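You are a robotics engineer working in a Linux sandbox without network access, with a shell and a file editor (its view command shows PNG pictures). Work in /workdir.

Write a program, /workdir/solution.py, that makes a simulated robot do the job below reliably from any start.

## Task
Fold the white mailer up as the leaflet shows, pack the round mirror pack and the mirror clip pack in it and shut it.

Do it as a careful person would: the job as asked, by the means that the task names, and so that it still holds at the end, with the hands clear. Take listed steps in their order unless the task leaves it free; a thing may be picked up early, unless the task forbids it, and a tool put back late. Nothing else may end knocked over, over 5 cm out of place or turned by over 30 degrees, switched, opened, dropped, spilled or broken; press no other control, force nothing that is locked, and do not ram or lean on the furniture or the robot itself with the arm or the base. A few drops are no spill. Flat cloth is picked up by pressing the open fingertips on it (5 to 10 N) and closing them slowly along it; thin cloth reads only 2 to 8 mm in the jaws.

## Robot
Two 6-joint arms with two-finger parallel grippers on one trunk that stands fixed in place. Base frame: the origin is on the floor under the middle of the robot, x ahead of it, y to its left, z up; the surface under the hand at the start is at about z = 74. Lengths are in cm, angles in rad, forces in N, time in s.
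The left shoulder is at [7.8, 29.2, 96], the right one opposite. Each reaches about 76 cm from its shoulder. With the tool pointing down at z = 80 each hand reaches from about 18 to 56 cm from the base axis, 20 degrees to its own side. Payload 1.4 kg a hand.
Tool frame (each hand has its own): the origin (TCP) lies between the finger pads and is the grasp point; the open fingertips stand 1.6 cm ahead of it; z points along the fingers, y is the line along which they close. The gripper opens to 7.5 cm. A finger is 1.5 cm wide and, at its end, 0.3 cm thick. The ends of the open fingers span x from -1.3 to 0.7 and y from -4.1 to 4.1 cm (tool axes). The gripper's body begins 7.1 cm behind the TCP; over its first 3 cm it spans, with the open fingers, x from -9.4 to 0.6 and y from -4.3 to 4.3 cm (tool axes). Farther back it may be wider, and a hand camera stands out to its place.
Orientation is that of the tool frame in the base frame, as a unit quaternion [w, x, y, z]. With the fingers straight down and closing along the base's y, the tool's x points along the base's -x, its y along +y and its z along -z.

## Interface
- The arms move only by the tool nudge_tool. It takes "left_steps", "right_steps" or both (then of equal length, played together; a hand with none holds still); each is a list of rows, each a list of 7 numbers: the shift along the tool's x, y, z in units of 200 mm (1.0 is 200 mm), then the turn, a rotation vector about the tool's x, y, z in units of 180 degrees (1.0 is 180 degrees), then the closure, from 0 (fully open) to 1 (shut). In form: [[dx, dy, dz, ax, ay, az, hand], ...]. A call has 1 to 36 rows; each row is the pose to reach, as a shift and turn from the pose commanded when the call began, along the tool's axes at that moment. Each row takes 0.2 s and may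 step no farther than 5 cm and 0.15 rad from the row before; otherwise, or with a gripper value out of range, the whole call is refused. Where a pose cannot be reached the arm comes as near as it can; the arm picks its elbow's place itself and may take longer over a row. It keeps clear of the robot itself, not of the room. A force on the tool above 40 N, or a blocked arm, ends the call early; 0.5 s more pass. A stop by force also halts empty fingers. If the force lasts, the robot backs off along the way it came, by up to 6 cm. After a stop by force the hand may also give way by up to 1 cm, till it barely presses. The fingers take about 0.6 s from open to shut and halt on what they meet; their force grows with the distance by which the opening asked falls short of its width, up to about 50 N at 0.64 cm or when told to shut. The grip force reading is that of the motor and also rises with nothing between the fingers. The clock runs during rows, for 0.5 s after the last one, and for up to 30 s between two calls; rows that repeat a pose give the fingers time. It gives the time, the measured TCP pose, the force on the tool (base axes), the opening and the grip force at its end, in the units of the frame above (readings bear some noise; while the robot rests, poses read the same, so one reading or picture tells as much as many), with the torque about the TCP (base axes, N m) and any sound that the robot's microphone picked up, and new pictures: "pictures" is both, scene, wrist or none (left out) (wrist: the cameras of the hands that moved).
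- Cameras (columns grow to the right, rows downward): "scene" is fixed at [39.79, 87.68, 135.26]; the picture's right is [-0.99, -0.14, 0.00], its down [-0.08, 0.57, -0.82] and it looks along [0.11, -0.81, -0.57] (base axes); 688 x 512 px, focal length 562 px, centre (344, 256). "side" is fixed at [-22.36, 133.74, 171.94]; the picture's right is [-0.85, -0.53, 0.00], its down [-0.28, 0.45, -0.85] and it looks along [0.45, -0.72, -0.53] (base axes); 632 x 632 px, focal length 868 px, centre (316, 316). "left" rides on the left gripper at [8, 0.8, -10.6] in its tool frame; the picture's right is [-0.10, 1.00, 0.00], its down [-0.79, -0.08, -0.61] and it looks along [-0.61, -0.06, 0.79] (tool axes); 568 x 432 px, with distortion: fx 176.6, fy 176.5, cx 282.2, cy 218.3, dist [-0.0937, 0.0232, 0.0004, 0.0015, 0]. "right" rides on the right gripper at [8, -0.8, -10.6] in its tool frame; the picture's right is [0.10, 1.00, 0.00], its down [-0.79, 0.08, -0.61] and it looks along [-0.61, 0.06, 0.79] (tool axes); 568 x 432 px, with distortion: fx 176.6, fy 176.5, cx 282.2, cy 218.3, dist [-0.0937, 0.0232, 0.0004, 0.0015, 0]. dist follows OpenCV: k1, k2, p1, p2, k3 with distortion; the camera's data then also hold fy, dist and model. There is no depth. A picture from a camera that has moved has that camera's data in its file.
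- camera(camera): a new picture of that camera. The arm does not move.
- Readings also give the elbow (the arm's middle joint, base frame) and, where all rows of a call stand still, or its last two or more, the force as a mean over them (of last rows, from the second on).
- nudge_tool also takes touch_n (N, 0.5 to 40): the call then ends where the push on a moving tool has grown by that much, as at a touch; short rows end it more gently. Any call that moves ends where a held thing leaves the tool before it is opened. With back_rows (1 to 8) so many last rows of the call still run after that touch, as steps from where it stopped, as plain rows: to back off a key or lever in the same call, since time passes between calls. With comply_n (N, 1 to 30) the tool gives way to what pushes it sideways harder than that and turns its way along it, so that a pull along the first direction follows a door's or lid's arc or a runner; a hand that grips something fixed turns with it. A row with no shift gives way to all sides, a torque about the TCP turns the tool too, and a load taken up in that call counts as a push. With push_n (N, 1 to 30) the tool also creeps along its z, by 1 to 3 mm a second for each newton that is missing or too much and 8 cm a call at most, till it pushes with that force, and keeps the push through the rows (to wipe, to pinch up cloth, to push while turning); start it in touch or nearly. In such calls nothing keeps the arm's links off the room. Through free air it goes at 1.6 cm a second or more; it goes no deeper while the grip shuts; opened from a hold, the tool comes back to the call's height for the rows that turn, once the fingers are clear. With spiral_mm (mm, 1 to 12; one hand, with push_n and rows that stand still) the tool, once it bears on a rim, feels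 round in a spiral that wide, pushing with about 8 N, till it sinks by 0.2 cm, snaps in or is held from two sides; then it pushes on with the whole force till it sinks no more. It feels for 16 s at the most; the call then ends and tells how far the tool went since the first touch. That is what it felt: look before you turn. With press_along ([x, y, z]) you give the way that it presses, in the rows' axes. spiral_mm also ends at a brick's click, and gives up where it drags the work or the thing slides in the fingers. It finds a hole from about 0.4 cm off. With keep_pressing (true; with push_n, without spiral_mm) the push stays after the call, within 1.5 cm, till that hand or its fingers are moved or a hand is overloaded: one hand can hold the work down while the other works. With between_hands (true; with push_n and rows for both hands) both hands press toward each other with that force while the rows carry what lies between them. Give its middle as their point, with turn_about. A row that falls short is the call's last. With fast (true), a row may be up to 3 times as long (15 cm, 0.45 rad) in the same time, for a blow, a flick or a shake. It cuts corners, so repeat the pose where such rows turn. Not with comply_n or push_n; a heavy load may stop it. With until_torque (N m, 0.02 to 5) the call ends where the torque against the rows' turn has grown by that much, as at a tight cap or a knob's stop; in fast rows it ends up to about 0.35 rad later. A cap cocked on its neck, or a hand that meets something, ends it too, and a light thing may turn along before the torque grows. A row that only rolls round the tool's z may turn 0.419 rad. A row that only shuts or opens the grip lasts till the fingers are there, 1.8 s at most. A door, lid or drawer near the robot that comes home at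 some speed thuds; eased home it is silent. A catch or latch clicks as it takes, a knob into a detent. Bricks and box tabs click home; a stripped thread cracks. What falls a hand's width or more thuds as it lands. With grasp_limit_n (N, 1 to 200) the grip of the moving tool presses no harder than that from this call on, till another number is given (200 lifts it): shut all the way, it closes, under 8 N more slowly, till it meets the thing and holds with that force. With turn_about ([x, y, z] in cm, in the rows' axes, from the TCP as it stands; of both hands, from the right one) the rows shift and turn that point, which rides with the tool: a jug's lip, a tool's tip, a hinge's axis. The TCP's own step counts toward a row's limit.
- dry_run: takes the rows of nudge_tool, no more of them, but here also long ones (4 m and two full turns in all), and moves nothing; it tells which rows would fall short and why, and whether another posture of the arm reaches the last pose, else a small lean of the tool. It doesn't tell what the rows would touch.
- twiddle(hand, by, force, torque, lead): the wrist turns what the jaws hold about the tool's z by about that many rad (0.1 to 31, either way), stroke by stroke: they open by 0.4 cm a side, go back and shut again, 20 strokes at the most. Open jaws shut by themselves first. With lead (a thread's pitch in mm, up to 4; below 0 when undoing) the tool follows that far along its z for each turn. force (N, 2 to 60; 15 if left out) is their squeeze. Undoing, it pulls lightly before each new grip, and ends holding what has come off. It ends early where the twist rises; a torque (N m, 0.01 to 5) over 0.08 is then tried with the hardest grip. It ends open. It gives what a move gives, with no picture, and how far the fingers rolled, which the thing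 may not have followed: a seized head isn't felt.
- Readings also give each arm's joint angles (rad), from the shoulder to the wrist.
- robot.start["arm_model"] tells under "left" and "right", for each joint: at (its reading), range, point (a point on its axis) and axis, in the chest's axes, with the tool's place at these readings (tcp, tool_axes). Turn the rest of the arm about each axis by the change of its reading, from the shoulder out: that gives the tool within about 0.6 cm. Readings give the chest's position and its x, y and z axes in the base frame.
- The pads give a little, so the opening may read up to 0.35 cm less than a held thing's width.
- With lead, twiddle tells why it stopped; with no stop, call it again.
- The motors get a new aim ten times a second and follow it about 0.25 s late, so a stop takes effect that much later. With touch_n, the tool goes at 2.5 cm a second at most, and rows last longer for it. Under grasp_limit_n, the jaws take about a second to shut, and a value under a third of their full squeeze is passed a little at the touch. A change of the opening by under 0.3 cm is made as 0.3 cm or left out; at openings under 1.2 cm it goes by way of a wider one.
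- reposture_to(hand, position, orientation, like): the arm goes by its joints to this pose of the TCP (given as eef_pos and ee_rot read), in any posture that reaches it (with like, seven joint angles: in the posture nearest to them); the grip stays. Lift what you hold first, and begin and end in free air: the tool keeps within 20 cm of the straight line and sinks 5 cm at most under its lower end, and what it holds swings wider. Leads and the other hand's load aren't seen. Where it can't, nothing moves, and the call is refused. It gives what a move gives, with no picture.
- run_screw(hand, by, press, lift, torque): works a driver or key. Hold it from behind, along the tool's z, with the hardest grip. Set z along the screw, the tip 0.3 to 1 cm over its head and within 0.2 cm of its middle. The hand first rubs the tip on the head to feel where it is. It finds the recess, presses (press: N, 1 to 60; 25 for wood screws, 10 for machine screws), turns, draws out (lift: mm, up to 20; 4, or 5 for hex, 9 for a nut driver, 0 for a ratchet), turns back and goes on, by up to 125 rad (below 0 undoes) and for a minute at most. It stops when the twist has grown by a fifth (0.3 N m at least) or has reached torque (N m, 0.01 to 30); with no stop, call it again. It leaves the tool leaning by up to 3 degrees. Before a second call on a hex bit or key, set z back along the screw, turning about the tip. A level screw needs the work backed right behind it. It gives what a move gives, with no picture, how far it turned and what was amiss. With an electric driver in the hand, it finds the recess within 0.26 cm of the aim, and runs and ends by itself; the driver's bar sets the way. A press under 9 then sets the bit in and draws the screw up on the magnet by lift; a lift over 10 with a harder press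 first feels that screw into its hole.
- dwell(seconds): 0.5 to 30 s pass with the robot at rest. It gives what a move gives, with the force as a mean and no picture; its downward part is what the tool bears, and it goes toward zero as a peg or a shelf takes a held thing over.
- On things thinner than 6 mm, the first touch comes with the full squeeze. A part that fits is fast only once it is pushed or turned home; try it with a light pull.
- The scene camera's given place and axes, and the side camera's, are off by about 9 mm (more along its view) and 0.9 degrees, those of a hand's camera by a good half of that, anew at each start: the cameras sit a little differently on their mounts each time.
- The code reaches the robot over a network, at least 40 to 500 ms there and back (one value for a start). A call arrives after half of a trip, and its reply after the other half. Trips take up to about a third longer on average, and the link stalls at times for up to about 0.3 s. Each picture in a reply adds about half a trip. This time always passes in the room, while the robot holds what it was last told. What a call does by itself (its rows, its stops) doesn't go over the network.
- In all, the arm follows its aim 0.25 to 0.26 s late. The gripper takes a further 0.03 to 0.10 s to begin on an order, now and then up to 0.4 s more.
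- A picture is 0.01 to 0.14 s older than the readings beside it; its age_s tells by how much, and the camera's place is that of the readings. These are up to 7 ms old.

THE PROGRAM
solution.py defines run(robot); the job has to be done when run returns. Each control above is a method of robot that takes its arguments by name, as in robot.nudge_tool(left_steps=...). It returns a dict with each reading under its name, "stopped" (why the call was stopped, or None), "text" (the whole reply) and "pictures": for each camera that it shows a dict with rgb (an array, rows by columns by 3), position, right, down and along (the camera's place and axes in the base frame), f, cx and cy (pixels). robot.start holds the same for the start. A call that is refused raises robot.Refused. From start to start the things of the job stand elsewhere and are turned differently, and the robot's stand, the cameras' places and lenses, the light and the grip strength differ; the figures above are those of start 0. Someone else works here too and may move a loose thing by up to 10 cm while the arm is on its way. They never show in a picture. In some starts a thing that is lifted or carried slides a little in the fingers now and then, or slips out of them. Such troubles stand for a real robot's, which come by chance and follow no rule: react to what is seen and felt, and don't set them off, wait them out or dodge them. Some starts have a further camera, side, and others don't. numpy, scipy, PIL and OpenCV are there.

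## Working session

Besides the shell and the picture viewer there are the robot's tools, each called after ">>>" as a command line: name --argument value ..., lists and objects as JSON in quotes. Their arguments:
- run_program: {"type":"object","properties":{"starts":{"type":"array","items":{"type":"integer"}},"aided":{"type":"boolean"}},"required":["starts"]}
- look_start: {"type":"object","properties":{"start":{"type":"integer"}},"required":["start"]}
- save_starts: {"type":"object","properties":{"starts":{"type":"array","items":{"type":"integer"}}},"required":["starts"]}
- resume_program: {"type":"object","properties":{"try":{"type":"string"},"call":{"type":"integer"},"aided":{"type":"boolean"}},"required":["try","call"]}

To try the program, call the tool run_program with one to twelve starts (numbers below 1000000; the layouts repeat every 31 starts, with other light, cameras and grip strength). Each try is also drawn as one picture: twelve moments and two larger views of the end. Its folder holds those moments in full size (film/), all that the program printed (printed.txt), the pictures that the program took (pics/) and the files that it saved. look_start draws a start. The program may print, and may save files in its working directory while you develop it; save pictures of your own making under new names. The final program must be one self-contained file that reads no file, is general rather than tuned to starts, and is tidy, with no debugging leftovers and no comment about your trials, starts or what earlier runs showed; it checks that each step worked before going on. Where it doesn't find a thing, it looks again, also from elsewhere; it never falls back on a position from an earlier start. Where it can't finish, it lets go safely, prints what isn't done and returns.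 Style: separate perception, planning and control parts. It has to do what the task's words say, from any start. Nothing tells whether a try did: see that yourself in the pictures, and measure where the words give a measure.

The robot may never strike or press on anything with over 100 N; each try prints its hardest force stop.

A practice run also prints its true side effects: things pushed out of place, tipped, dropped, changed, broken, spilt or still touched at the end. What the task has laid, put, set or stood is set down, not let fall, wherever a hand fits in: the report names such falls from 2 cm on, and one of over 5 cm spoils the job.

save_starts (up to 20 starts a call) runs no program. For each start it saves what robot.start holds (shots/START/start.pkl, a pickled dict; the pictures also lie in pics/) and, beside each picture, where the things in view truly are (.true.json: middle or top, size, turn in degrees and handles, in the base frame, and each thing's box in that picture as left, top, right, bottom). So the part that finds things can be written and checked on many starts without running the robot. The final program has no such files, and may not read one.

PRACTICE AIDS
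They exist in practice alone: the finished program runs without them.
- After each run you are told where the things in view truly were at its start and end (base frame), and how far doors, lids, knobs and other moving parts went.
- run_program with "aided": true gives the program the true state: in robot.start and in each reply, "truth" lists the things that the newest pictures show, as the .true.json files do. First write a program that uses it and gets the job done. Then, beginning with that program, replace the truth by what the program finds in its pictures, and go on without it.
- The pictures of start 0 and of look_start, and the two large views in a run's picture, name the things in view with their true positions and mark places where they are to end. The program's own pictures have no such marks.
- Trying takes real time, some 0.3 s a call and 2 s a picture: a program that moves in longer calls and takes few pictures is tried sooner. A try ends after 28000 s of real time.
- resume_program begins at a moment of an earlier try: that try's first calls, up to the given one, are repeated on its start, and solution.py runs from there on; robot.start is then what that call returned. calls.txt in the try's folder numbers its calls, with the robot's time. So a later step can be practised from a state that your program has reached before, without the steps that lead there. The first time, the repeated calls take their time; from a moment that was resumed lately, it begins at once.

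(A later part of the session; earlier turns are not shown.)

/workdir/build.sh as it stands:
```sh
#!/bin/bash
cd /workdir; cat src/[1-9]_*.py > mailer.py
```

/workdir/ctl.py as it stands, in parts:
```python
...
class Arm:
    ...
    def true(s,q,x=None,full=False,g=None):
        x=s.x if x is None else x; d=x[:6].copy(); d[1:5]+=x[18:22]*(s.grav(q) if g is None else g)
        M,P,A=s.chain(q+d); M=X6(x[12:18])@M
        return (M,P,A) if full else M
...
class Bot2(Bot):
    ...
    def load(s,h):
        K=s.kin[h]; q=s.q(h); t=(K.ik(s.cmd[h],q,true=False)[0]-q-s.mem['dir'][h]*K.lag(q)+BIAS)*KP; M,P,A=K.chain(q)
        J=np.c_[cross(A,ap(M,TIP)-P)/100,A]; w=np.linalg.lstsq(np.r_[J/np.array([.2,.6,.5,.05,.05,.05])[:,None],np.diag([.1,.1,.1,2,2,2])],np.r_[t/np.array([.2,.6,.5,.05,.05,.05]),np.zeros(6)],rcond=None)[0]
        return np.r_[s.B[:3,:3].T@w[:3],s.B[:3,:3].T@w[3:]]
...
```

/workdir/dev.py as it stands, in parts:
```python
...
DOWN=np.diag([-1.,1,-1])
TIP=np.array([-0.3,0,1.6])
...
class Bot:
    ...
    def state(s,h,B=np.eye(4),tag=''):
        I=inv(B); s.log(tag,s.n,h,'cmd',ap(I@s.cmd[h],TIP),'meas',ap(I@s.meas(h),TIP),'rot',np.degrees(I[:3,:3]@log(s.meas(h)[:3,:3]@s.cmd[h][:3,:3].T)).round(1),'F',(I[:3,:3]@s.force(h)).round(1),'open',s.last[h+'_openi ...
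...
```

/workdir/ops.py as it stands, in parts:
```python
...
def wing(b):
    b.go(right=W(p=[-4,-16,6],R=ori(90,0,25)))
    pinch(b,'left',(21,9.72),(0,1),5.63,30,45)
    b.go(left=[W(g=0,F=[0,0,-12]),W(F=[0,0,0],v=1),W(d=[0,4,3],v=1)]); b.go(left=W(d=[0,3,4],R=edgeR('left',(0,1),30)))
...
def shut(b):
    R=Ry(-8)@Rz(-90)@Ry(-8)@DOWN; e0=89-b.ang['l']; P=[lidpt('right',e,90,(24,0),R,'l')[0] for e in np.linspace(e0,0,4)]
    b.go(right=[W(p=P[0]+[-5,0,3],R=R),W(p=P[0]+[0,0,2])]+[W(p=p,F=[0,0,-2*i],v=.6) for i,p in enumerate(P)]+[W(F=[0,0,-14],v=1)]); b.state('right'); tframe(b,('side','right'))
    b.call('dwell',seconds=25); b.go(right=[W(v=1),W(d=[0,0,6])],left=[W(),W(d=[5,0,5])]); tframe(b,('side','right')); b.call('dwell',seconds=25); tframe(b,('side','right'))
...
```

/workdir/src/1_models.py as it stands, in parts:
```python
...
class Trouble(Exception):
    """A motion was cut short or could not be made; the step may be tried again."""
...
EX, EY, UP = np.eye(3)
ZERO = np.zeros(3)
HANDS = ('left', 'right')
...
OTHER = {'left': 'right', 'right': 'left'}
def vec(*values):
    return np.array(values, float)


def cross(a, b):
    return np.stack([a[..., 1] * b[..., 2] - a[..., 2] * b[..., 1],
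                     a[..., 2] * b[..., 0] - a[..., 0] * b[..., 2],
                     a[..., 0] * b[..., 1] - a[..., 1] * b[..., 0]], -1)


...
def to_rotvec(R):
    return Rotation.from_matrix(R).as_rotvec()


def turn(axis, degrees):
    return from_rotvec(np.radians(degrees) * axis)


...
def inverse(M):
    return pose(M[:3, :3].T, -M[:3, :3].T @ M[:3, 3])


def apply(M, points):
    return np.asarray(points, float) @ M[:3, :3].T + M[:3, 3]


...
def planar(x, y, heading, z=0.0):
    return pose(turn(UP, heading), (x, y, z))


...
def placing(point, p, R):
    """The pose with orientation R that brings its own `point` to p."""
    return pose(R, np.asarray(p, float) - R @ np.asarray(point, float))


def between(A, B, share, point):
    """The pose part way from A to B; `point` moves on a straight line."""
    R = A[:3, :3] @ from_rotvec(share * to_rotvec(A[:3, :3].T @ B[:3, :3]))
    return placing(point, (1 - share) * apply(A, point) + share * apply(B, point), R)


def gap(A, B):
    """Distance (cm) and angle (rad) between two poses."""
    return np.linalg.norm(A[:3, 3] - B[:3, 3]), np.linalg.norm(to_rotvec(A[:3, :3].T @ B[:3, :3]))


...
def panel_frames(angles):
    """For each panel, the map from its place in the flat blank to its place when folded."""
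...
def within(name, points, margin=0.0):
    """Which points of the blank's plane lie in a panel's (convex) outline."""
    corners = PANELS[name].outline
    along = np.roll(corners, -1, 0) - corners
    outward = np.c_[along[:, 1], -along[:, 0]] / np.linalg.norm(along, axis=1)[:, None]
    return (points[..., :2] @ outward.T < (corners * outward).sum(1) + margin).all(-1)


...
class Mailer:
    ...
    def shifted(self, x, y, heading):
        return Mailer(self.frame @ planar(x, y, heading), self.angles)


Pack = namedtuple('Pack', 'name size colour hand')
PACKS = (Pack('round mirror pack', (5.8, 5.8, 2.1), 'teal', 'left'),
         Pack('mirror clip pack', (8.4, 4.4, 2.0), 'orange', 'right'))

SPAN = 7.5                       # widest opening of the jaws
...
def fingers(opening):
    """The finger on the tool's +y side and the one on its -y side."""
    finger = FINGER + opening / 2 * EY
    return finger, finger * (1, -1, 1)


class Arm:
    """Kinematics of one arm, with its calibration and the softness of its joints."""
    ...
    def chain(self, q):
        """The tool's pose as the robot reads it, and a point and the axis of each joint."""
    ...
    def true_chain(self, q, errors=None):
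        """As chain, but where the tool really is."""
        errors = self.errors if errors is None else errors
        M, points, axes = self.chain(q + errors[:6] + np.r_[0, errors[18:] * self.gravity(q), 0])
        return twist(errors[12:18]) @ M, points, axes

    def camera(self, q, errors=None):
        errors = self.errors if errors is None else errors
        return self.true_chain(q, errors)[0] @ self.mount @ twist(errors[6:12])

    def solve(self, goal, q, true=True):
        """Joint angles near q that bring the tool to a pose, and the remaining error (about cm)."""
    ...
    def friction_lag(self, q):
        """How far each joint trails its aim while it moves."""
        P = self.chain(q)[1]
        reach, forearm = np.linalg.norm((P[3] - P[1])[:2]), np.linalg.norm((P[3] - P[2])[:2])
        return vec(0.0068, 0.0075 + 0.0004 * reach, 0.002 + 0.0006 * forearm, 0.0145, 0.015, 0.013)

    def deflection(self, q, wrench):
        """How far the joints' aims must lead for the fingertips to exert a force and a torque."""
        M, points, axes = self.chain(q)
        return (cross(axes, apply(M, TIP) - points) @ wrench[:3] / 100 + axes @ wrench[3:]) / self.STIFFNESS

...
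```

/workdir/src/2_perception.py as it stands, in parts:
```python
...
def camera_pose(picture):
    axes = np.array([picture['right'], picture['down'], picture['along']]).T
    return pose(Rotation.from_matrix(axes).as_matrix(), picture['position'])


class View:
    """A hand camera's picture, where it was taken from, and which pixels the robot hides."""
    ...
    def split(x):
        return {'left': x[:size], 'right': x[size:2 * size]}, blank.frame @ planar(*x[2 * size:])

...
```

```bash
cd /workdir && cat > src/3_planning.py <<'EOF'


# ======================================================================================
# Planning
#
# Routes are lists of waypoints in the mailer's frame. They are laid out for the left hand at
# work, with the right one helping; the control part mirrors them for the other side.
# ======================================================================================

@dataclass(frozen=True)
class Waypoint:
    """Brings a point of the tool to p (then on by shift); what is None stays as it is."""
    p: np.ndarray = None
    R: np.ndarray = None
    opening: float = None
    point: np.ndarray = field(default_factory=TIP.copy)
    shift: np.ndarray = field(default_factory=ZERO.copy)
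    force: np.ndarray = field(default_factory=ZERO.copy)
    torque: np.ndarray = field(default_factory=ZERO.copy)
    speed: float = 3.0          # cm a row
    rows: int = 0               # spread over at least so many rows

    def but(self, *offset, **changes):
        return replace(self, **{'p': self.p + offset, **changes} if offset else changes)

    def pushing(self, force, flex=0.08):
        """With a force, and aimed ahead by what the arm bends under it (cm/N)."""
        return replace(self, p=self.p + flex * force, force=force)


def by(*shift, **rest):
    return Waypoint(shift=vec(*shift), **rest)


def leaning(yaw=0, toward=0, tilt=0):
    """Fingers down and turned by yaw, then swung by tilt toward a bearing."""
    return turn(turn(UP, toward) @ EY, -tilt) @ turn(UP, yaw) @ DOWN


def pointing(bearing, dip):
    """Fingers toward a bearing and below the horizontal by dip, the camera under them."""
    return turn(UP, bearing) @ turn(EY, dip - 90) @ DOWN


def tool_axes(fingers_along, jaws_along):
    z = fingers_along / np.linalg.norm(fingers_along)
    y = jaws_along - z * (jaws_along @ z)
    y = y / np.linalg.norm(y)
    return np.c_[cross(y, z), y, z]


def sin(degrees):
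    return np.sin(np.radians(degrees))


def cos(degrees):
    return np.cos(np.radians(degrees))


def fingertip(side, opening, x=TIP[0]):
    """The end of the finger on the tool's +y (side > 0) or -y side."""
    return vec(x, np.sign(side) * opening / 2, TIP[2])


def touching(frame, name, spot, R, opening=0.0, inside=False):
    """Where the fingertips are when the fingers just touch a panel's outer (or inner) face."""
    p = apply(frame, (*spot, 0))
    points = apply(inverse(frame) @ placing(TIP, p, R), np.vstack(fingers(opening)))
    heights = np.r_[0, points[within(name, points, 0.05), 2]]
    return p + frame[:3, 2] * (CARD - heights.min() if inside else -heights.max())


def pressing(spot, R, force, height):
    """Shut fingers come down on the card and hold it against the table."""
    p = vec(*spot, 0)
    return [Waypoint(p + height * UP, R, 0), Waypoint(p + 1.2 * UP, speed=1.3), Waypoint(p, speed=0.4),
            Waypoint(force=-force * UP, speed=1)]


def letting_up(height):
    return [Waypoint(speed=1), by(0, 0, height)]


# ---- Lifting a flap that lies flat -----------------------------------------------------

Flap = namedtuple('Flap', 'hinge outward length lean lift room squeeze')
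WING_FLAP = Flap(vec(21, WING_CREASE, 0), EY, WING_END - WING_CREASE, 30, 45, 0.5, 12)
FRONT_FLAP = Flap(vec(-HALF_DEPTH, 4, 0), -EX, WALL, 20, 36, 0.8, 16)
INNER_FLAP = Flap(vec(0, INNER_CREASE, 0), EY, INNER_END - INNER_CREASE, 16, 37, 0.7, 16)


def astride(outward, lean, tip_over=1.5):
    """Jaws across a flap, the hand leaning along its crease and a little over its hinge."""
    along, jaws = (EX, EY) if abs(outward[1]) > 0.5 else (-EY, EX)
    return turn(cross(UP, outward), tip_over) @ tool_axes(along * sin(lean) - UP * cos(lean), jaws)


def flap_pivot(flap, R, point, p, force):
    """The hand tips over about the finger that stands on the hinge, so the other one lifts the edge."""
    angles = [3, *np.linspace(0, flap.lift, int(flap.lift / 6) + 2)[1:]]
    return [Waypoint(p, turn(cross(flap.outward, UP), a) @ R, point=point, force=force, speed=0.25 if a < 4 else 1.3)
            for a in angles]


# ---- The back wall, by the lid's wing as a handle ----------------------------------------

def wing_handle(back, lid, wing, swivel, out=0.0, above=0.0):
    frame = panel_frames({'back': back, 'lid': lid, 'left wing': wing})['left wing']
    R = frame[:3, :3] @ tool_axes(vec(sin(swivel), -cos(swivel), 0), -UP)
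    return Waypoint(apply(frame, (20.5, 12, CARD / 2 + above)) - out * R[:, 2], R)


def wing_scoop():
    """The lower finger slides under the lifted wing."""
    handle = wing_handle(0, 0, 30, 4, above=1.2)
    lower = fingertip(-handle.R[2, 1], 3.8)
    return [Waypoint(vec(21, 19, 7), handle.R, 3.75, lower), Waypoint(vec(21, 17, 3), point=lower),
            Waypoint(vec(21, 16.5, 0.7), point=lower, speed=1), Waypoint(vec(20.7, 13.6, 0.7), point=lower, speed=0.7),
            handle.but(speed=0.7)]


def wing_loaded(back, lid, wing, swivel, wall_moment, lid_moment):
    """The handle with the wrench that bends the wall's and the lid's creases by these moments."""
    push = (wall_moment - lid_moment) / (WALL / 100)
    torque = (push * 0.071 * cos(lid) - lid_moment) * EY
    return wing_handle(back, lid, wing, swivel).pushing(push * vec(-sin(back), 0, cos(back)), 0.06).but(
        torque=torque, speed=1)


def back_wall_overfold(top):
    """Up with the lid straight, then on beyond upright with the lid bent back."""
    up = [wing_loaded(a, 3, np.interp(a, (40, 100), (30, 10)), np.interp(a, (0, 100), (4, -28)),
                      0.1 + a / 300, 0.05 + a / 600) for a in (15, 30, 45, 60, 75, 90, 102)]
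    return up + [wing_loaded(a, 105 - a, 10, -28, 0.1 + a / 350, (105 - a) / 220) for a in (115, 128, top)]


def back_wall_return():
    return [wing_loaded(*state, 0) for state in ((140, -38, 10, -28, 0.3), (120, -32, 10, -28, 0.15),
                                                 (100, -25, 10, -25, 0), (88, -22, 10, -22, 0))]


# ---- The front wall ----------------------------------------------------------------------

def front_edge(start, angle, share=1.0, depth=1.1, out=0.0, speed=1.0):
    """The outer finger behind the front wall's free edge, which lies `depth` up the finger."""
    tip_over, opening, push, pull = (np.interp(angle, (10, 45, 65, 85, 105, 125, 145), row) for row in (
        (22, 22, 20, 15, 10, 5, 5), (7.5, 7.5, 6, 4.9, 4.9, 4.9, 4.9), (3, 4, 5.5, 6.5, 7.5, 8, 9), (3, 2, 2, 4, 4, 2, 0)))
    up, normal = vec(-cos(angle), 0, sin(angle)), vec(sin(angle), 0, cos(angle))
    slope = max(angle, 90 - tip_over)
    p = vec(-HALF_DEPTH - out, 3.5, CARD / 2) + WALL * up - CARD / 2 * normal - depth * vec(-cos(slope), 0, sin(slope))
    force = share * (push * np.clip((angle - start) / 15, 0, 1) * normal - pull * up)
    waypoint = Waypoint(p, astride(-EX, 33, tip_over), opening, fingertip(-1, opening, 0.3), speed=speed)
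    waypoint = waypoint.pushing(force, 0.06)
    return waypoint.but(0, 0, max(0.0, 0.3 - waypoint.p[2])) if angle > 90 else waypoint


def front_wall_sweep(start, top):
    """The way in under the edge, the overfold and the way back."""
    approach = [front_edge(start, start, 0, -5, 1.2, 3), front_edge(start, start, 0, -2, 1.2, 2),
                front_edge(start, start, 0, 1, 0.8, 0.7)]
    fold = [front_edge(start, start, speed=0.4), front_edge(start, start + 4, speed=0.3)]
    fold += [front_edge(start, a, speed=0.6 if a < 40 else 1) for a in np.linspace(start + 15, top, 6)]
    back = [front_edge(start, top * part, share) for part, share in ((0.88, 0.5), (0.74, 0.1), (0.6, 0), (0.48, 0))]
    return approach, fold, back


def front_wall_ease(angle):
    """Shut fingers push the front wall back out from inside."""
    R = astride(-EX, 25, 0)
    p = touching(panel_frames({'front': angle})['front'], 'front', (-11.8, 3.5), R, inside=True)
    start = Waypoint(p + 3.5 * EX, R, 0)
    return [start.but(0, 0, 6), start.but(speed=1.5), Waypoint(p, speed=0.8), start.but(speed=1), start.but(0, 0, 6)]


# ---- Ears and side walls -----------------------------------------------------------------

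EAR_STATIONS = (-45, 0, 60, 135)
EAR_LEANS = {'front': ((55, 0, 15), (58, -15, 16), (60, -70, 15), (55, -100, 12)),
             'back': ((40, -80, 40), (60, -90, 35), (65, -90, 28), (60, -45, 22))}


def ear_fold(mailer, wall, top):
    """Shut fingers sweep an ear in, well beyond square. Gives the fold and the way back."""
    name, behind = f'left {wall} ear', wall == 'back'
    start = mailer[name]

    def at(angle, share=1.0, off=0.0, speed=1.2):
        frame = panel_frames({'front': 86, 'back': 85, name: angle})[name]
        R = leaning(*(np.interp(angle, EAR_STATIONS, column) for column in np.transpose(EAR_LEANS[wall])))
        spot = (9.85 if behind else -9.85, EAR_CREASE + np.interp(angle, EAR_STATIONS, (4.8, 4.8, 4.4, 3.9)))
        force = share * (0.4 + 1.4 * (angle - start) / (140 - start)) * frame[:3, 2]
        return Waypoint(touching(frame, name, spot, R) - off * frame[:3, 2], R, 0, speed=speed).pushing(force)

    first, last = at(start, 0, 1.2, 1.5), at(top / 2, 0, 0.7)
    approach = ([first.but(-7, 6.5, 6, speed=3), first.but(0, 4.5, 0)] if behind
                else [first.but(0, 0, 7, speed=3), first.but(0, 0, 4.5)])
    fold = [at(angle) for angle in np.linspace(start + 10, top, 12)]
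    return approach + [first] + fold, [at(top * 0.85, 0.5), at(top * 0.68, 0), last, last.but(-2 * behind, 2, 7)]


def over_side_wall(tilt):
    return turn(EY, -8) @ leaning(0, -90, tilt)


def side_wall_roll(mailer):
    """The inner finger rolls the inner wall over, while the outer one keeps the outer wall upright."""
    start = mailer['left top'] + mailer['left inner']
    route = []
    for outer, bend, radius, tilt, widest in (
            (0, start, 5.2, 50, 0), (3, start + 20, 5.2, 50, 0), (10, 58, 5.2, 45, 0), (24, 74, 5.1, 40, 2),
            (43, 86, 5, 35, 5), (62, 98, 5, 30, 7.4), (75, 116, 4.9, 24, 7.4), (80, 140, 4.8, 17, 7.4),
            (83, 163, 4.6, 10, 7.4)):
        top = bend * (0.25 + 0.25 * (bend / 180) ** 2)
        frames = panel_frames({'left outer': outer, 'left top': top, 'left inner': bend - top})
        R, wall = over_side_wall(tilt), frames['left outer']
        p = touching(frames['left inner'], 'left inner', (-0.5, INNER_CREASE + radius), R, only=-1)
        opening = np.clip((apply(wall, (0, 12, 0)) - p) @ wall[:3, 2] / (R[:, 1] @ wall[:3, 2]), 0, widest) if widest else 0
        push = (9 + 0.07 * bend) / radius
        force = -push * wall[:3, 1] if bend < 125 else vec(0, -1.5, -push * sin(bend))
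        route.append(Waypoint(p, R, opening, fingertip(-1, opening), speed=1).pushing(force))
    under = route[0].but(0, 0, max(0.0, 0.6 - route[0].p[2]))
    return [under.but(0, 4, 5, speed=3), under.but(0, 2.5, 0), under] + route[1:]


# ---- The packs ---------------------------------------------------------------------------

GRASP_POINT = vec(-0.6, 0, 0.9)
PACK_SEATS = {'round mirror pack': vec(0.8, 4.3, 0), 'mirror clip pack': vec(0.8, -3.7, 0)}


def reaching_for(p, R):
    """Open jaws come down round a pack that lies at p."""
    grasp = Waypoint(p + 1.1 * UP, R, SPAN, GRASP_POINT)
    return [grasp.but(0, 0, 2, speed=1.5), grasp.but(speed=0.6)]


def setting_down(p, R):
    seat = Waypoint(p + 1.1 * UP, R, point=GRASP_POINT)
    return [seat.but(0, 0, 1.5, speed=1.5), seat.but(speed=0.4, force=-2 * UP)]


# ---- The tuck flap and the wings -----------------------------------------------------------

def lid_frames(rise, tuck=0.0):
    """The frames with the lid `rise` above shut."""
    return panel_frames({'back': 91, 'lid': 89 - rise, 'tuck': tuck})


def rise_of(mailer):
    return 180 - mailer['back'] - mailer['lid']


def tuck_handle(rise, tuck, out=0.0):
    frame = lid_frames(rise, tuck)['tuck']
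    R = frame[:3, :3] @ tool_axes(vec(-sin(18), -cos(18), 0), -UP)
    return Waypoint(apply(frame, (TUCK_CREASE + 3.8, 6, CARD / 2)) - out * R[:, 2], R)


def tuck_loaded(rise, tuck, share=1.0):
    """The handle with the wrench that bends the tuck's crease and leaves the lid's alone."""
    moment = share * np.interp(tuck, (0, 15, 120), (0.04, 0.18, 0.42))
    lid, handle = lid_frames(rise)['lid'], tuck_handle(rise, tuck)
    force = -moment / 0.13 * lid[:3, 2]
    lever = handle.p - apply(lid, (TUCK_CREASE, 0, CARD / 2))
    return handle.but(force=force, torque=(-moment - cross(lever, force)[1] / 100) * EY, speed=1.3)


def tuck_crease(mailer, top):
    """The jaws take the tuck flap from the side. Gives the approach, the fold and the way back."""
    rise, start = rise_of(mailer), mailer['tuck']
    near = tuck_handle(rise, start, 7)
    approach = [Waypoint(near.p - 7 * EX, pointing(-60, 35), 6), near, tuck_handle(rise, start).but(speed=1.2)]
    fold = [tuck_loaded(*state) for state in ((99, 20), (99, 45), (103, 70), (109, top)) if state[1] > start]
    return approach, fold, [tuck_loaded(106, top - 17, 0.4), tuck_loaded(104, 0.6 * top, 0)]


def wing_grip(lid, wing, out=0.0):
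    frame = panel_frames({'back': 89, 'lid': lid, 'left wing': wing})['left wing']
    R = frame[:3, :3] @ tool_axes(vec(-sin(25), -cos(25), 0), -UP)
    return Waypoint(apply(frame, (20.3, 11.6, CARD / 2)) - out * R[:, 2], R)


def wing_crease(mailer):
    """The jaws take the wing and turn it forward. Gives the approach, the fold and the way back."""
    lid, start = 91 - rise_of(mailer), mailer['left wing']
    p = wing_grip(lid, start).p
    R = turn(EY, np.clip(1 - lid, -10, 10)) @ pointing(-76 + 0.7 * start, 25)
    approach = [Waypoint(p - 8 * R[:, 2] + vec(-5, 0, 3), pointing(-60, 40), 5.25), Waypoint(p - 7 * R[:, 2], R),
                Waypoint(p, speed=1.2), wing_grip(-10, max(22, start)).but(opening=1.9, speed=1)]
    fold = [wing_grip(-3, a).but(torque=0.001 * a * UP, speed=1.5) for a in np.linspace(max(35, start), 102, 5)]
    return approach, fold, [wing_grip(-3, a).but(speed=2) for a in (90, 75, 60)]


def wing_flatten(mailer, top):
    """The front finger sweeps the wing on and pinches it against the lid. Gives the fold and the way back."""
    lid, start = 91 - rise_of(mailer), mailer['left wing']
    R = turn(EY, np.clip(1 - lid, -10, 10)) @ pointing(-78, 21)

    def at(angle, share=1.0, out=0.0):
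        frame = panel_frames({'back': 89, 'lid': lid, 'left wing': angle})['left wing']
        opening = np.interp(angle, (0, 60, 100, 130, 180), (3, 5.8, 5.6, 3.9, 0.6))
        p = apply(frame, (20.3, WING_CREASE + 4.2, -np.interp(angle, (0, 60, 110), (0.5, 0.3, 0)))) + out * EY
        force = -share * np.interp(angle, (50, 70, 110, 140, 170), (0.3, 1.2, 2.2, 1.5, 0)) * EY
        return Waypoint(p, R, opening, fingertip(-R[0, 1], opening), speed=1).pushing(force)

    fold = [at(start, 0, 7).but(speed=3), at(start, 0, 1.2), at(start + 10)]
    fold += [at(a) for a in (80, 95, 115, 135, 155, top) if a > start + 10]
    return fold, [at(a, 0) for a in (150, 130, 110, 95)] + [at(90, 0, 7)]


# ---- Shutting the lid: the mailer stands sideways, its lid toward the left hand ----------------

def from_behind(dip):
    return turn(UP, 180) @ pointing(0, dip)


def lid_push(start, rise, share=1.0):
    R = turn(UP, 15) @ from_behind(np.interp(rise, (0, 110), (72, 16)))
    frame = lid_frames(rise)['lid']
    force = share * np.interp(rise, (0, start - 15, start), (3.5, 1.3, 0)) * frame[:3, 2]
    return Waypoint(touching(frame, 'lid', (23, 0), R), R, 0, speed=1.2).pushing(force)


def wall_stop(wall, spot):
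    """Shut fingers against the outside of the front or the back wall, so that the box cannot slide."""
    R = pointing(0, 38) if wall == 'front' else from_behind(36)
    return Waypoint(touching(panel_frames({wall: 90})[wall], wall, (spot, 0), R, SPAN), R, SPAN, speed=1)


def lid_corner(rise, tuck, lean=22, dip=None):
    """One finger on the tuck flap and one on the lid; with dip, the one on the lid alone."""
    frames = lid_frames(rise, tuck)
    on_tuck, on_lid = apply(frames['tuck'], (TUCK_CREASE + 4, 0, 0)), apply(frames['lid'], (TUCK_CREASE - 4, 0, 0))
    span, both = on_lid - on_tuck, dip is None
    if both:
        dip = min(90 - np.degrees(np.arctan2(span[2], span[0])), np.interp(rise, (36, 60), (90, 70)))
    R = turn(EY, dip - 90) @ turn(UP, -90) @ turn(EY, -lean) @ DOWN
    opening = min(np.linalg.norm(span), SPAN) if both else SPAN
    force = frames['lid'][:3, 2] * np.interp(rise, (0, 35, 55), (4, 1.5, 0))
    force = force + both * 0.06 * max(tuck - 50, 0) * frames['tuck'][:3, 2]
    finger = fingertip(-R[0, 1] if both else R[0, 1], opening, 0.45)
    return Waypoint(on_tuck if both else on_lid, R, opening, finger, speed=0.8).pushing(force, 0.06)
EOF
python3 - <<'EOF'
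import re
p='/workdir/src/3_planning.py'; s=open(p).read()
s=s.replace('''def touching(frame, name, spot, R, opening=0.0, inside=False):
    """Where the fingertips are when the fingers just touch a panel's outer (or inner) face."""
    p = apply(frame, (*spot, 0))
    points = apply(inverse(frame) @ placing(TIP, p, R), np.vstack(fingers(opening)))''','''def touching(frame, name, spot, R, shape=np.vstack(fingers(0)), inside=False):
    """Where the fingertips are when the fingers' shape just touches a panel's outer (or inner) face."""
    p = apply(frame, (*spot, 0))
    points = apply(inverse(frame) @ placing(TIP, p, R), shape)''')
s=s.replace("R, only=-1)","R, fingers(0)[1])").replace("(spot, 0), R, SPAN), R, SPAN, speed=1)","(spot, 0), R, np.vstack(fingers(SPAN))),\n                    R, SPAN, speed=1)").replace('"""Shut fingers against the outside of the front','"""Open jaws against the outside of the front')
open(p,'w').write(s)
EOF
grep -n "def lerp" -A4 dev.py; grep -n "^def at" -A2 dev.py; grep -n "def truth" -A12 dev.py; python3 - <<'EOF'
import json,glob
d=json.load(open(glob.glob('/workdir/shots/1/pics/*side.true.json')[0])); d=d if isinstance(d,list) else d.get('things',d)
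print([x['name'] for x in d]); print([x for x in d if x['name'] in('white mailer','lid','mirror clip pack')])
EOF
```

```text
20:def lerp(A,B,s,pt=TIP):
21-    R=A[:3,:3]@rv(s*log(A[:3,:3].T@B[:3,:3]))
22-    return at((1-s)*ap(A,pt)+s*ap(B,pt),R,pt)
23-class Kin:
24-    def __init__(s,m,chest):
19:def at(p,R,pt=TIP): return T(R,np.asarray(p,float)-R@np.asarray(pt,float))
20-def lerp(A,B,s,pt=TIP):
21-    R=A[:3,:3]@rv(s*log(A[:3,:3].T@B[:3,:3]))
128:    def truth(s,cams=('side','scene')):
129-        t=s.mem.setdefault('truth',{}); new={}
130-        for c in cams:
131-            for x in s.call('camera',camera=c)['truth']: new[x['name'].replace('white mailer ','')]=x
132-        t.update(new); return new
133-    def angles(s,tag='',cams=('side',)):
134-        t=s.truth(cams); m=t.get('white mailer',{})
135-        s.log(tag,s.n,m.get('centre'),m.get('yaw'),m.get('tilt'),{''.join(w[0] for w in k.split()):round(v['now']) for k,v in sorted(t.items()) if 'now' in v and abs(v['now'])>.9})
136-        return t
137-    def state(s,h,B=np.eye(4),tag=''):
138-        I=inv(B); s.log(tag,s.n,h,'cmd',ap(I@s.cmd[h],TIP),'meas',ap(I@s.meas(h),TIP),'rot',np.degrees(I[:3,:3]@log(s.meas(h)[:3,:3]@s.cmd[h][:3,:3].T)).round(1),'F',(I[:3,:3]@s.force(h)).round(1),'open',s.last[h+'_opening'])
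139-def boxframe(truth):
140-    t={x['name']:x for x in truth}; m=t['white mailer']
['white mailer', 'round mirror pack', 'white mailer inside', 'mirror clip pack', 'white mailer right front ear', 'white mailer left front ear', 'white mailer right outer wall', 'white mailer right wall top', 'white mailer left wall top', 'white mailer left outer wall', 'white mailer right inner wall', 'white mailer left inner wall', 'white mailer front wall', 'white mailer right back ear', 'white mailer left back ear', 'white mailer back wall']
[{'name': 'white mailer', 'centre': [41.9, 0.4, 74.1], 'size': [21.6, 13.3, 0.3], 'yaw': -102.0, 'tilt': 0, 'foot_top_z': [74.0, 74.3], 'box': [262, 305, 418, 400]}, {'name': 'mirror clip pack', 'centre': [47.7, -33.3, 75.0], 'size': [8.4, 4.4, 2.0], 'yaw': -54.0, 'tilt': 0, 'foot_top_z': [74.0, 76.0], 'box': [400, 236, 424, 265]}]
```

```bash
cd /workdir && cat > src/4_control.py <<'EOF'


# ======================================================================================
# Control
# ======================================================================================

Target = namedtuple('Target', 'pose opening wrench speed rows')
MOST_ROWS, LONGEST_ROW, WIDEST_TURN = 36, 4.9, 0.145


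def read_pose(reply, name):
    w, x, y, z = reply[f'{name}_ee_rot']
    return pose(Rotation.from_quat((x, y, z, w)).as_matrix(), reply[f'{name}_eef_pos'])


class Hand:
    """One arm: what it reads, what it was last told, and how to tell it to reach true poses."""

    def __init__(self, name, start):
        self.name = name
        self.command = read_pose(start, name)
        mount = inverse(self.command) @ camera_pose(start['pictures'][name])
        self.arm = Arm(start['arm_model'][name], np.array(start['chest position']), mount)
        self.trend = np.zeros(6)        # the way each joint last moved
        self.read(start)
        self.target = Target(self.pose, self.opening, np.zeros(6), 0, 0)

    def read(self, reply):
        self.measured, self.opening = read_pose(reply, self.name), reply[f'{self.name}_opening']
        self.q = self.arm.solve(self.measured, np.array(reply[f'{self.name}_joint angles'])[Arm.JOINTS], true=False)[0]

    @property
    def pose(self):
        return self.arm.true_chain(self.q)[0]

    def stay(self):
        self.target = Target(self.pose, self.target.opening, np.zeros(6), 0, 0)

    def commands(self, path):
        """For each target, the pose to ask for: ahead by the joints' friction and by their give."""
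        arm, trend, commands = self.arm, self.trend, []
        last_q = arm.solve(self.target.pose, self.q)[0]
        last_give = arm.deflection(last_q, self.target.wrench)
        for target in path:
            q, miss = arm.solve(target.pose, last_q)
            if miss > 0.8:
                raise Trouble(f'a pose is out of the {self.name} arm\'s reach')
            give = arm.deflection(q, target.wrench)
            motion, ease = q - last_q + 0.1 * (give - last_give), 2 / max(target.rows, 1)
            trend = trend + np.clip(np.where(np.abs(motion) > 0.0003 * ease, np.sign(motion), trend) - trend, -ease, ease)
            aim = q + trend * arm.friction_lag(q) + give - Arm.DRIFT
            commands.append(arm.chain(np.clip(aim, arm.low + 0.01, arm.high - 0.01))[0])
            last_q, last_give = q, give
        return commands, trend

    def row(self, command, opening):
        step = inverse(self.command) @ command
        return [float(v) for v in (*step[:3, 3] / 20, *to_rotvec(step[:3, :3]) / np.pi, np.clip(1 - opening / SPAN, 0, 1))]


def interpolate(routes):
    """Routes of targets, played together, as equally long paths with one target a row."""
    longest = max(map(len, routes))
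    routes = [route + route[-1:] * (longest - len(route)) for route in routes]
    paths = [[] for _ in routes]
    for i in range(1, longest):
        count = 1
        for a, b in (route[i - 1:i + 1] for route in routes):
            distance, angle = gap(a.pose, b.pose)
            count = max(count, b.rows, distance / b.speed, angle / min(0.1, 0.08 * b.speed),
                        np.linalg.norm(b.wrench - a.wrench) / (3 * b.speed))
        for path, (a, b) in zip(paths, (route[i - 1:i + 1] for route in routes)):
            path += [Target(between(a.pose, b.pose, u, TIP), a.opening + u * (b.opening - a.opening),
                            a.wrench + u * (b.wrench - a.wrench), b.speed, b.rows)
                     for u in np.linspace(0, 1, int(np.ceil(count - 1e-6)) + 1)[1:]]
    return paths


class Motion:
    """All talk with the robot."""

    def __init__(self, robot):
        self.robot = robot
        self.hands = {name: Hand(name, robot.start) for name in HANDS}
        self.clicks = 0

    def call(self, tool, **arguments):
        try:
            reply = getattr(self.robot, tool)(**arguments)
        except self.robot.Refused as refusal:
            raise Trouble(f'{tool} was refused: {refusal}') from refusal
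        if 'left_eef_pos' in reply:
            for hand in self.hands.values():
                hand.read(reply)
        self.clicks += sum(line.count('click') for line in reply['text'].splitlines() if line.startswith('heard'))
        return reply

    def wait(self, seconds):
        self.call('dwell', seconds=seconds)

    def view(self, name, picture=None):
        picture = picture or self.call('camera', camera=name)['pictures'][name]
        own, other = self.hands[name], self.hands[OTHER[name]]
        solids = own.arm.solids(own.q, own.opening)[:-1] + other.arm.solids(other.q, other.opening)
        return View(picture, own.arm.camera(own.q), solids)

    def follow(self, routes, hold=1, grip=None):
        """Plays routes of targets (by hand's name); then `hold` rows stand still."""
        hands = [self.hands[name] for name in routes]
        paths = interpolate([[hand.target] + routes[hand.name] for hand in hands])
        commands, trends = zip(*(hand.commands(path) for hand, path in zip(hands, paths)))
        rows, last = [], [hand.command for hand in hands]
        for now, targets in zip(zip(*commands), zip(*paths)):
            parts = np.max([np.divide(gap(a, b), (LONGEST_ROW, WIDEST_TURN)) for a, b in zip(last, now)])
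            rows += [[(between(a, b, u, ZERO), target) for a, b, target in zip(last, now, targets)]
                     for u in np.linspace(0, 1, int(parts) + 2)[1:]]
            last = now
        rows += rows[-1:] * hold
        for hand, trend in zip(hands, trends):
            hand.trend = trend
        for first in range(0, len(rows), MOST_ROWS):
            self.play(hands, rows[first:first + MOST_ROWS], {} if grip is None else {'grasp_limit_n': grip})

    def play(self, hands, rows, options):
        steps = {f'{hand.name}_steps': [hand.row(row[k][0], row[k][1].opening) for row in rows]
                 for k, hand in enumerate(hands)}
        reply = self.call('nudge_tool', **steps, **options)
        for hand, (command, target) in zip(hands, rows[-1]):
            hand.command, hand.target = command, target
        short = [line for line in reply['text'].splitlines() if 'out of reach' in line]
        if reply['stopped'] or short:
            for hand in hands:
                hand.command = hand.measured
                hand.stay()
            raise Trouble(reply['stopped'] or short[0])

    def anchor(self, name):
        """Makes sure, in free air, that the robot holds the very command that the hand believes."""
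        hand = self.hands[name]
        x, y, z, w = Rotation.from_matrix(hand.command[:3, :3]).as_quat()
        self.call('reposture_to', hand=name, position=hand.command[:3, 3].tolist(),
                  orientation=[float(v) for v in (w, x, y, z)], like=np.insert(hand.q, 2, 0).tolist())


class Work:
    """The hands as seen from a frame on the table; if mirrored, left and right change places."""

    def __init__(self, motion, frame, mirrored=False):
        self.motion, self.frame, self.wait = motion, frame, motion.wait
        self.flip = np.diag([1, -1 if mirrored else 1, 1, 1.0])
        self.hands = {role: motion.hands[OTHER[role] if mirrored else role] for role in HANDS}

    def local(self, M):
        return self.flip @ inverse(self.frame) @ M @ self.flip

    def tip(self, role, point=TIP):
        return apply(self.local(self.hands[role].pose), point)

    def aim(self, role):
        return self.local(self.hands[role].target.pose)

    def opening(self, role):
        return self.hands[role].opening

    def targets(self, role, route):
        M, opening, targets = self.aim(role), self.hands[role].target.opening, []
        to_base = (self.frame @ self.flip)[:3, :3]
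        for w in route:
            M = placing(w.point, (apply(M, w.point) if w.p is None else w.p) + w.shift, M[:3, :3] if w.R is None else w.R)
            opening = opening if w.opening is None else w.opening
            wrench = np.r_[to_base @ w.force, self.flip[1, 1] * to_base @ w.torque]
            targets.append(Target(self.frame @ self.flip @ M @ self.flip, opening, wrench, w.speed, w.rows))
        return targets

    def move(self, left=None, right=None, hold=1, grip=None):
        routes = {self.hands[role].name: self.targets(role, route if isinstance(route, list) else [route])
                  for role, route in zip(HANDS, (left, right)) if route is not None}
        self.motion.follow(routes, hold, grip)


# ---- Skills: each plays its routes and reacts to what the hands feel ----------------------------

def drag(work, change, spots, axes, force=10):
    """Both hands press on the card and slide it by `change`, a pose in the mailer's frame."""
    level, down = vec(1, 1, 0), -force * UP
    work.move(*(pressing(spots[role], axes[role], force, 8) for role in HANDS))
    goals = {role: apply(change, work.tip(role) * level) for role in HANDS}
    for pull in (0.5, 0.6, 0.7):
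        left_over = {role: (goals[role] - work.tip(role)) * level for role in HANDS}
        if max(map(np.linalg.norm, left_over.values())) < 0.6:
            break
        forces = {role: down + pull * force * e / max(np.linalg.norm(e), 0.6) for role, e in left_over.items()}
        work.move(*([Waypoint(force=forces[role], speed=0.8), Waypoint(goals[role], force=forces[role], speed=0.8)]
                    for role in HANDS))
    work.move(*([Waypoint(work.tip(role) * level, force=down, speed=1)] + letting_up(8) for role in HANDS))


def tow(work, frame):
    """The left hand takes the front wall between its fingers and leads the mailer to a new frame."""
    grip = Waypoint(vec(-6.5, 1, 4), leaning(-90, -90, 10))
    work.move([grip.but(0, 0, 9, opening=4.1), grip.but(speed=1.5)])
    work.move(Waypoint(opening=0), hold=6, grip=20)
    work = Work(work.motion, frame)
    work.move(grip.but(0, 0, 0.1, speed=1))
    work.move(Waypoint(opening=4.1), hold=2)
    work.move(by(0, 0, 10))


def lift_flap(work, flap, rest, force=15):
    """Pinches a flat flap between its hinge and its edge, and levers the edge up."""
    R, down = astride(flap.outward, flap.lean), -force * UP
    x = TIP[0] - np.clip(5 * R[2, 0], -0.7, 0.7)
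    middle = vec(x, 0, TIP[2])
    for room in (flap.room, flap.room + 0.35, flap.room + 0.7):
        place = flap.hinge + flap.outward * (flap.length + room - SPAN / 2)
        work.move([Waypoint(place + 9 * UP, R, SPAN, middle)] * int(room == flap.room)
                  + [Waypoint(place + 3 * UP, R, SPAN, middle)])
        aim = place
        for retry in (True, True, False):
            work.move([Waypoint(aim + UP, point=middle, speed=1), Waypoint(aim, point=middle, speed=0.4),
                       Waypoint(force=down, speed=1)])
            error = (work.tip('left', middle) - place) @ flap.outward
            if abs(error) < 0.2 or not retry:
                break
            aim = aim - error * flap.outward
            work.move([Waypoint(speed=1.5), by(0, 0, 1.5, speed=1)])
        work.move(Waypoint(opening=SPAN - (room + error + 0.3), force=down), hold=4, grip=30)
        work.move(Waypoint(opening=4.9, force=down), hold=3, grip=flap.squeeze)
        if work.opening('left') > flap.length - 1:
            break
        work.move([Waypoint(speed=1.5), by(0, 0, 2, speed=1)])
    else:
        raise Trouble('the fingers did not catch the edge of a flap')
    pivot = fingertip(-R[:, 1] @ flap.outward, work.opening('left'), x)
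    work.move(flap_pivot(flap, R, pivot, apply(work.aim('left'), pivot) * (1, 1, 0) + 0.1 * UP, down))
    work.wait(rest)
    work.move([Waypoint(opening=SPAN, force=0.8 * down), Waypoint(speed=1), by(*(2 * flap.outward + 2.6 * UP), speed=1),
               by(*(3 * flap.outward + 5 * UP), R=R)])


def hold_floor(work, spot, R, force):
    work.move(right=pressing(spot, R, force, 10))


def raise_back_wall(work, top):
    hold_floor(work, (-2, -3), leaning(90, 10, 30), 16)
    work.move(wing_scoop())
    work.move(wing_handle(0, 0, 30, 4).but(opening=0), hold=8, grip=25)
    if not 0.08 < work.opening('left') < 0.8:
        raise Trouble('the jaws missed the wing')
    work.move(back_wall_overfold(top))
    work.wait(25)
    work.move(back_wall_return())
    work.move(Waypoint(opening=4.5), hold=3)
    work.move(wing_handle(88, -22, 10, -22, out=7).but(speed=1.5))
    work.move(right=letting_up(10))


def raise_front_wall(work, mailer, top, force=17):
    def braced(route):
        work.move(route, [Waypoint(force=vec(-0.6 * w.force[0], 0, -force)) for w in route])

    approach, fold, back = front_wall_sweep(mailer['front'], top)
    hold_floor(work, (2, -7.8), leaning(90, 85, 25), force)
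    work.move(approach, grip=30)
    braced(fold)
    work.wait(25)
    braced(back)
    work.move(by(-1, 1, 6))
    work.move(right=letting_up(10))


def ease_front_wall(work, angle):
    hold_floor(work, (0, -7.5), leaning(90, 90, 22), 12)
    work.move(front_wall_ease(angle))
    work.move(right=letting_up(10))


def fold_ear(work, mailer, wall, top):
    fold, back = ear_fold(mailer, wall, top)
    hold_floor(work, (0, -5.5), leaning(90, 90, 20), 12)
    work.move(fold)
    work.wait(15)
    work.move(back)
    work.move(right=letting_up(10))


def roll_side_wall(work, mailer):
    hold_floor(work, (0, -5.5), leaning(90, 90, 20), 14)
    work.move(side_wall_roll(mailer), grip=30)
    # A low, hard pinch brings the tabs over their slots; under a light one the wall can sink into them.
    work.move([Waypoint(vec(-0.3, 10.1, 2.5), over_side_wall(2), 3.4, speed=0.8), Waypoint(vec(-0.3, 10.1, 0.8), speed=0.6)])
    work.move([Waypoint(vec(-0.3, 10.5, 0.8), opening=1.1, rows=8), Waypoint(opening=0, rows=3)], hold=6, grip=45)
    work.move(Waypoint(speed=1), hold=8, grip=7)
    work.move(Waypoint(force=-10 * UP, speed=1), hold=5)
    work.move(Waypoint(force=-10 * UP, speed=1), hold=8, grip=4)
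    work.move(Waypoint(speed=1))
    work.move(Waypoint(opening=3), hold=3)
    work.move(Waypoint(vec(0, 10.35, 9.5), speed=1.5))


def press_side_wall(work):
    work.move(Waypoint(vec(0, 10.35, 9.5), over_side_wall(2), 0), hold=8, grip=20)
    work.move([Waypoint(vec(0, 10.45, 7.1), speed=0.5), Waypoint(force=-20 * UP, speed=0.7)])
    work.move([Waypoint(speed=1.5), by(0, 0, 4)])


def hold_tray(work):
    hold_floor(work, (-3.7, -4), leaning(90, 72, 25), 16)


def crease_by_handle(work, routes, squeeze, rest):
    approach, fold, back = routes
    work.move(approach)
    work.move(Waypoint(opening=1.9, speed=1))
    work.move(Waypoint(opening=0), hold=6, grip=squeeze)
    if not 0.08 < work.opening('left') < 1.0:
        raise Trouble('the jaws missed the flap')
    work.move(fold)
    work.wait(rest)
    work.move(back)
    work.move(Waypoint(opening=3.5), hold=2)
    work.move(by(*(-7 * work.aim('left')[:3, 2])))


def flatten_wing(work, mailer, top):
    fold, back = wing_flatten(mailer, top)
    work.move(fold, grip=20)
    work.wait(15)
    work.move(back)


def lower_lid(work, mailer, depth):
    """The left hand swings the lid over from behind until it stays leaning forward."""
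    start, stop = rise_of(mailer), wall_stop('front', -9.8)
    first = lid_push(start, start + 10)
    work.move([first.but(4, 0, 3, speed=3), first])
    work.move(right=[stop.but(-5, 0, 4, speed=3), stop.but(-1.5, 0, 0, speed=3), stop])
    work.move([lid_push(start, rise) for rise in np.linspace(start, 60, 6)])
    work.move(right=by(-10, 0, 3))
    work.move([lid_push(start, rise) for rise in np.linspace(55, depth, 2)])
    work.wait(3)
    work.move([lid_push(start, rise, 0) for rise in (58, 70, 80)] + [Waypoint(vec(12, 0, 13), from_behind(45))])


class TuckGuide:
    """The right hand leads the lid's front corner, while the left one backs up the box."""

    def __init__(self, work):
        self.work, self.stop, self.extra = work, wall_stop('back', 12), ZERO

    def begin(self, mailer):
        corner = lid_corner(rise_of(mailer), mailer['tuck'])
        self.work.move([self.stop.but(3, 0, 1, speed=3), self.stop])
        self.work.move(right=[Waypoint(vec(-16, 0, 22), pointing(0, 70), SPAN), corner.but(0, 0, 3, speed=3),
                              corner.but(0, 0, 0.5)], grip=40)

    def brace(self, *route):
        counters = [-max(w.force[0] - 0.5, 0) * EX for w in route]
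        self.work.move([self.stop.pushing(force, 0.05) for force in counters], list(route))

    def lead(self, rise, tuck):
        corner = lid_corner(rise, tuck)
        corner = corner.but(*(0.1 * self.extra), force=corner.force + self.extra)
        self.brace(corner)
        behind = corner.p - self.work.tip('right', corner.point) + (self.work.tip('left') - self.stop.p) * EX
        self.extra = self.extra + np.clip(1.5 * behind * (1, 0, 1), -1.2, 1.2)

    def press_home(self):
        shut = lid_corner(0, 90, 15, 60)
        self.brace(lid_corner(20, 100, 15, 55), lid_corner(10, 90, 15, 58), shut, shut.but(force=-14 * UP))
        self.work.wait(25)

    def leave(self):
        self.work.move([Waypoint(), by(5, 0, 5)], [Waypoint(speed=1), by(0, 0, 6)])
EOF
python3 - <<'EOF'
p='/workdir/src/1_models.py'; s=open(p).read()
s=s.replace('''        return Mailer(self.frame @ planar(x, y, heading), self.angles)
''','''        return Mailer(self.frame @ planar(x, y, heading), self.angles)

    def mirrored(self):
        return Mailer(self.frame, {' '.join(OTHER.get(word, word) for word in name.split()): angle
                                   for name, angle in self.angles.items()})
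''')
open(p,'w').write(s)
EOF
./build.sh; python3 -c "import mailer"; python3 - <<'EOF'
import json,glob
n=set()
for f in glob.glob('/workdir/shots/[0-5]/pics/*.true.json'):
    d=json.load(open(f)); d=d if isinstance(d,list) else d.get('things',d)
    n|={x['name'] for x in d}
print(sorted(n)); print([x for x in d if 'now' in x][0])
EOF
```

```text
['mirror clip pack', 'round mirror pack', 'white mailer', 'white mailer back wall', 'white mailer front wall', 'white mailer inside', 'white mailer left back ear', 'white mailer left front ear', 'white mailer left inner wall', 'white mailer left lid wing', 'white mailer left outer wall', 'white mailer left wall top', 'white mailer lid', 'white mailer right back ear', 'white mailer right front ear', 'white mailer right inner wall', 'white mailer right lid wing', 'white mailer right outer wall', 'white mailer right wall top']
{'name': 'white mailer right front ear', 'centre': [29.4, -10.8, 74.1], 'handles': [[29.3, -13.3, 74.1]], 'moves': 'turns', 'axis': [-0.98, 0.21, 0.0], 'pivot': [29.8, -7.8, 74.1], 'now': -0.0, 'shut_open': [90.0, 0.0], 'box': [97, 110, 143, 151]}
```

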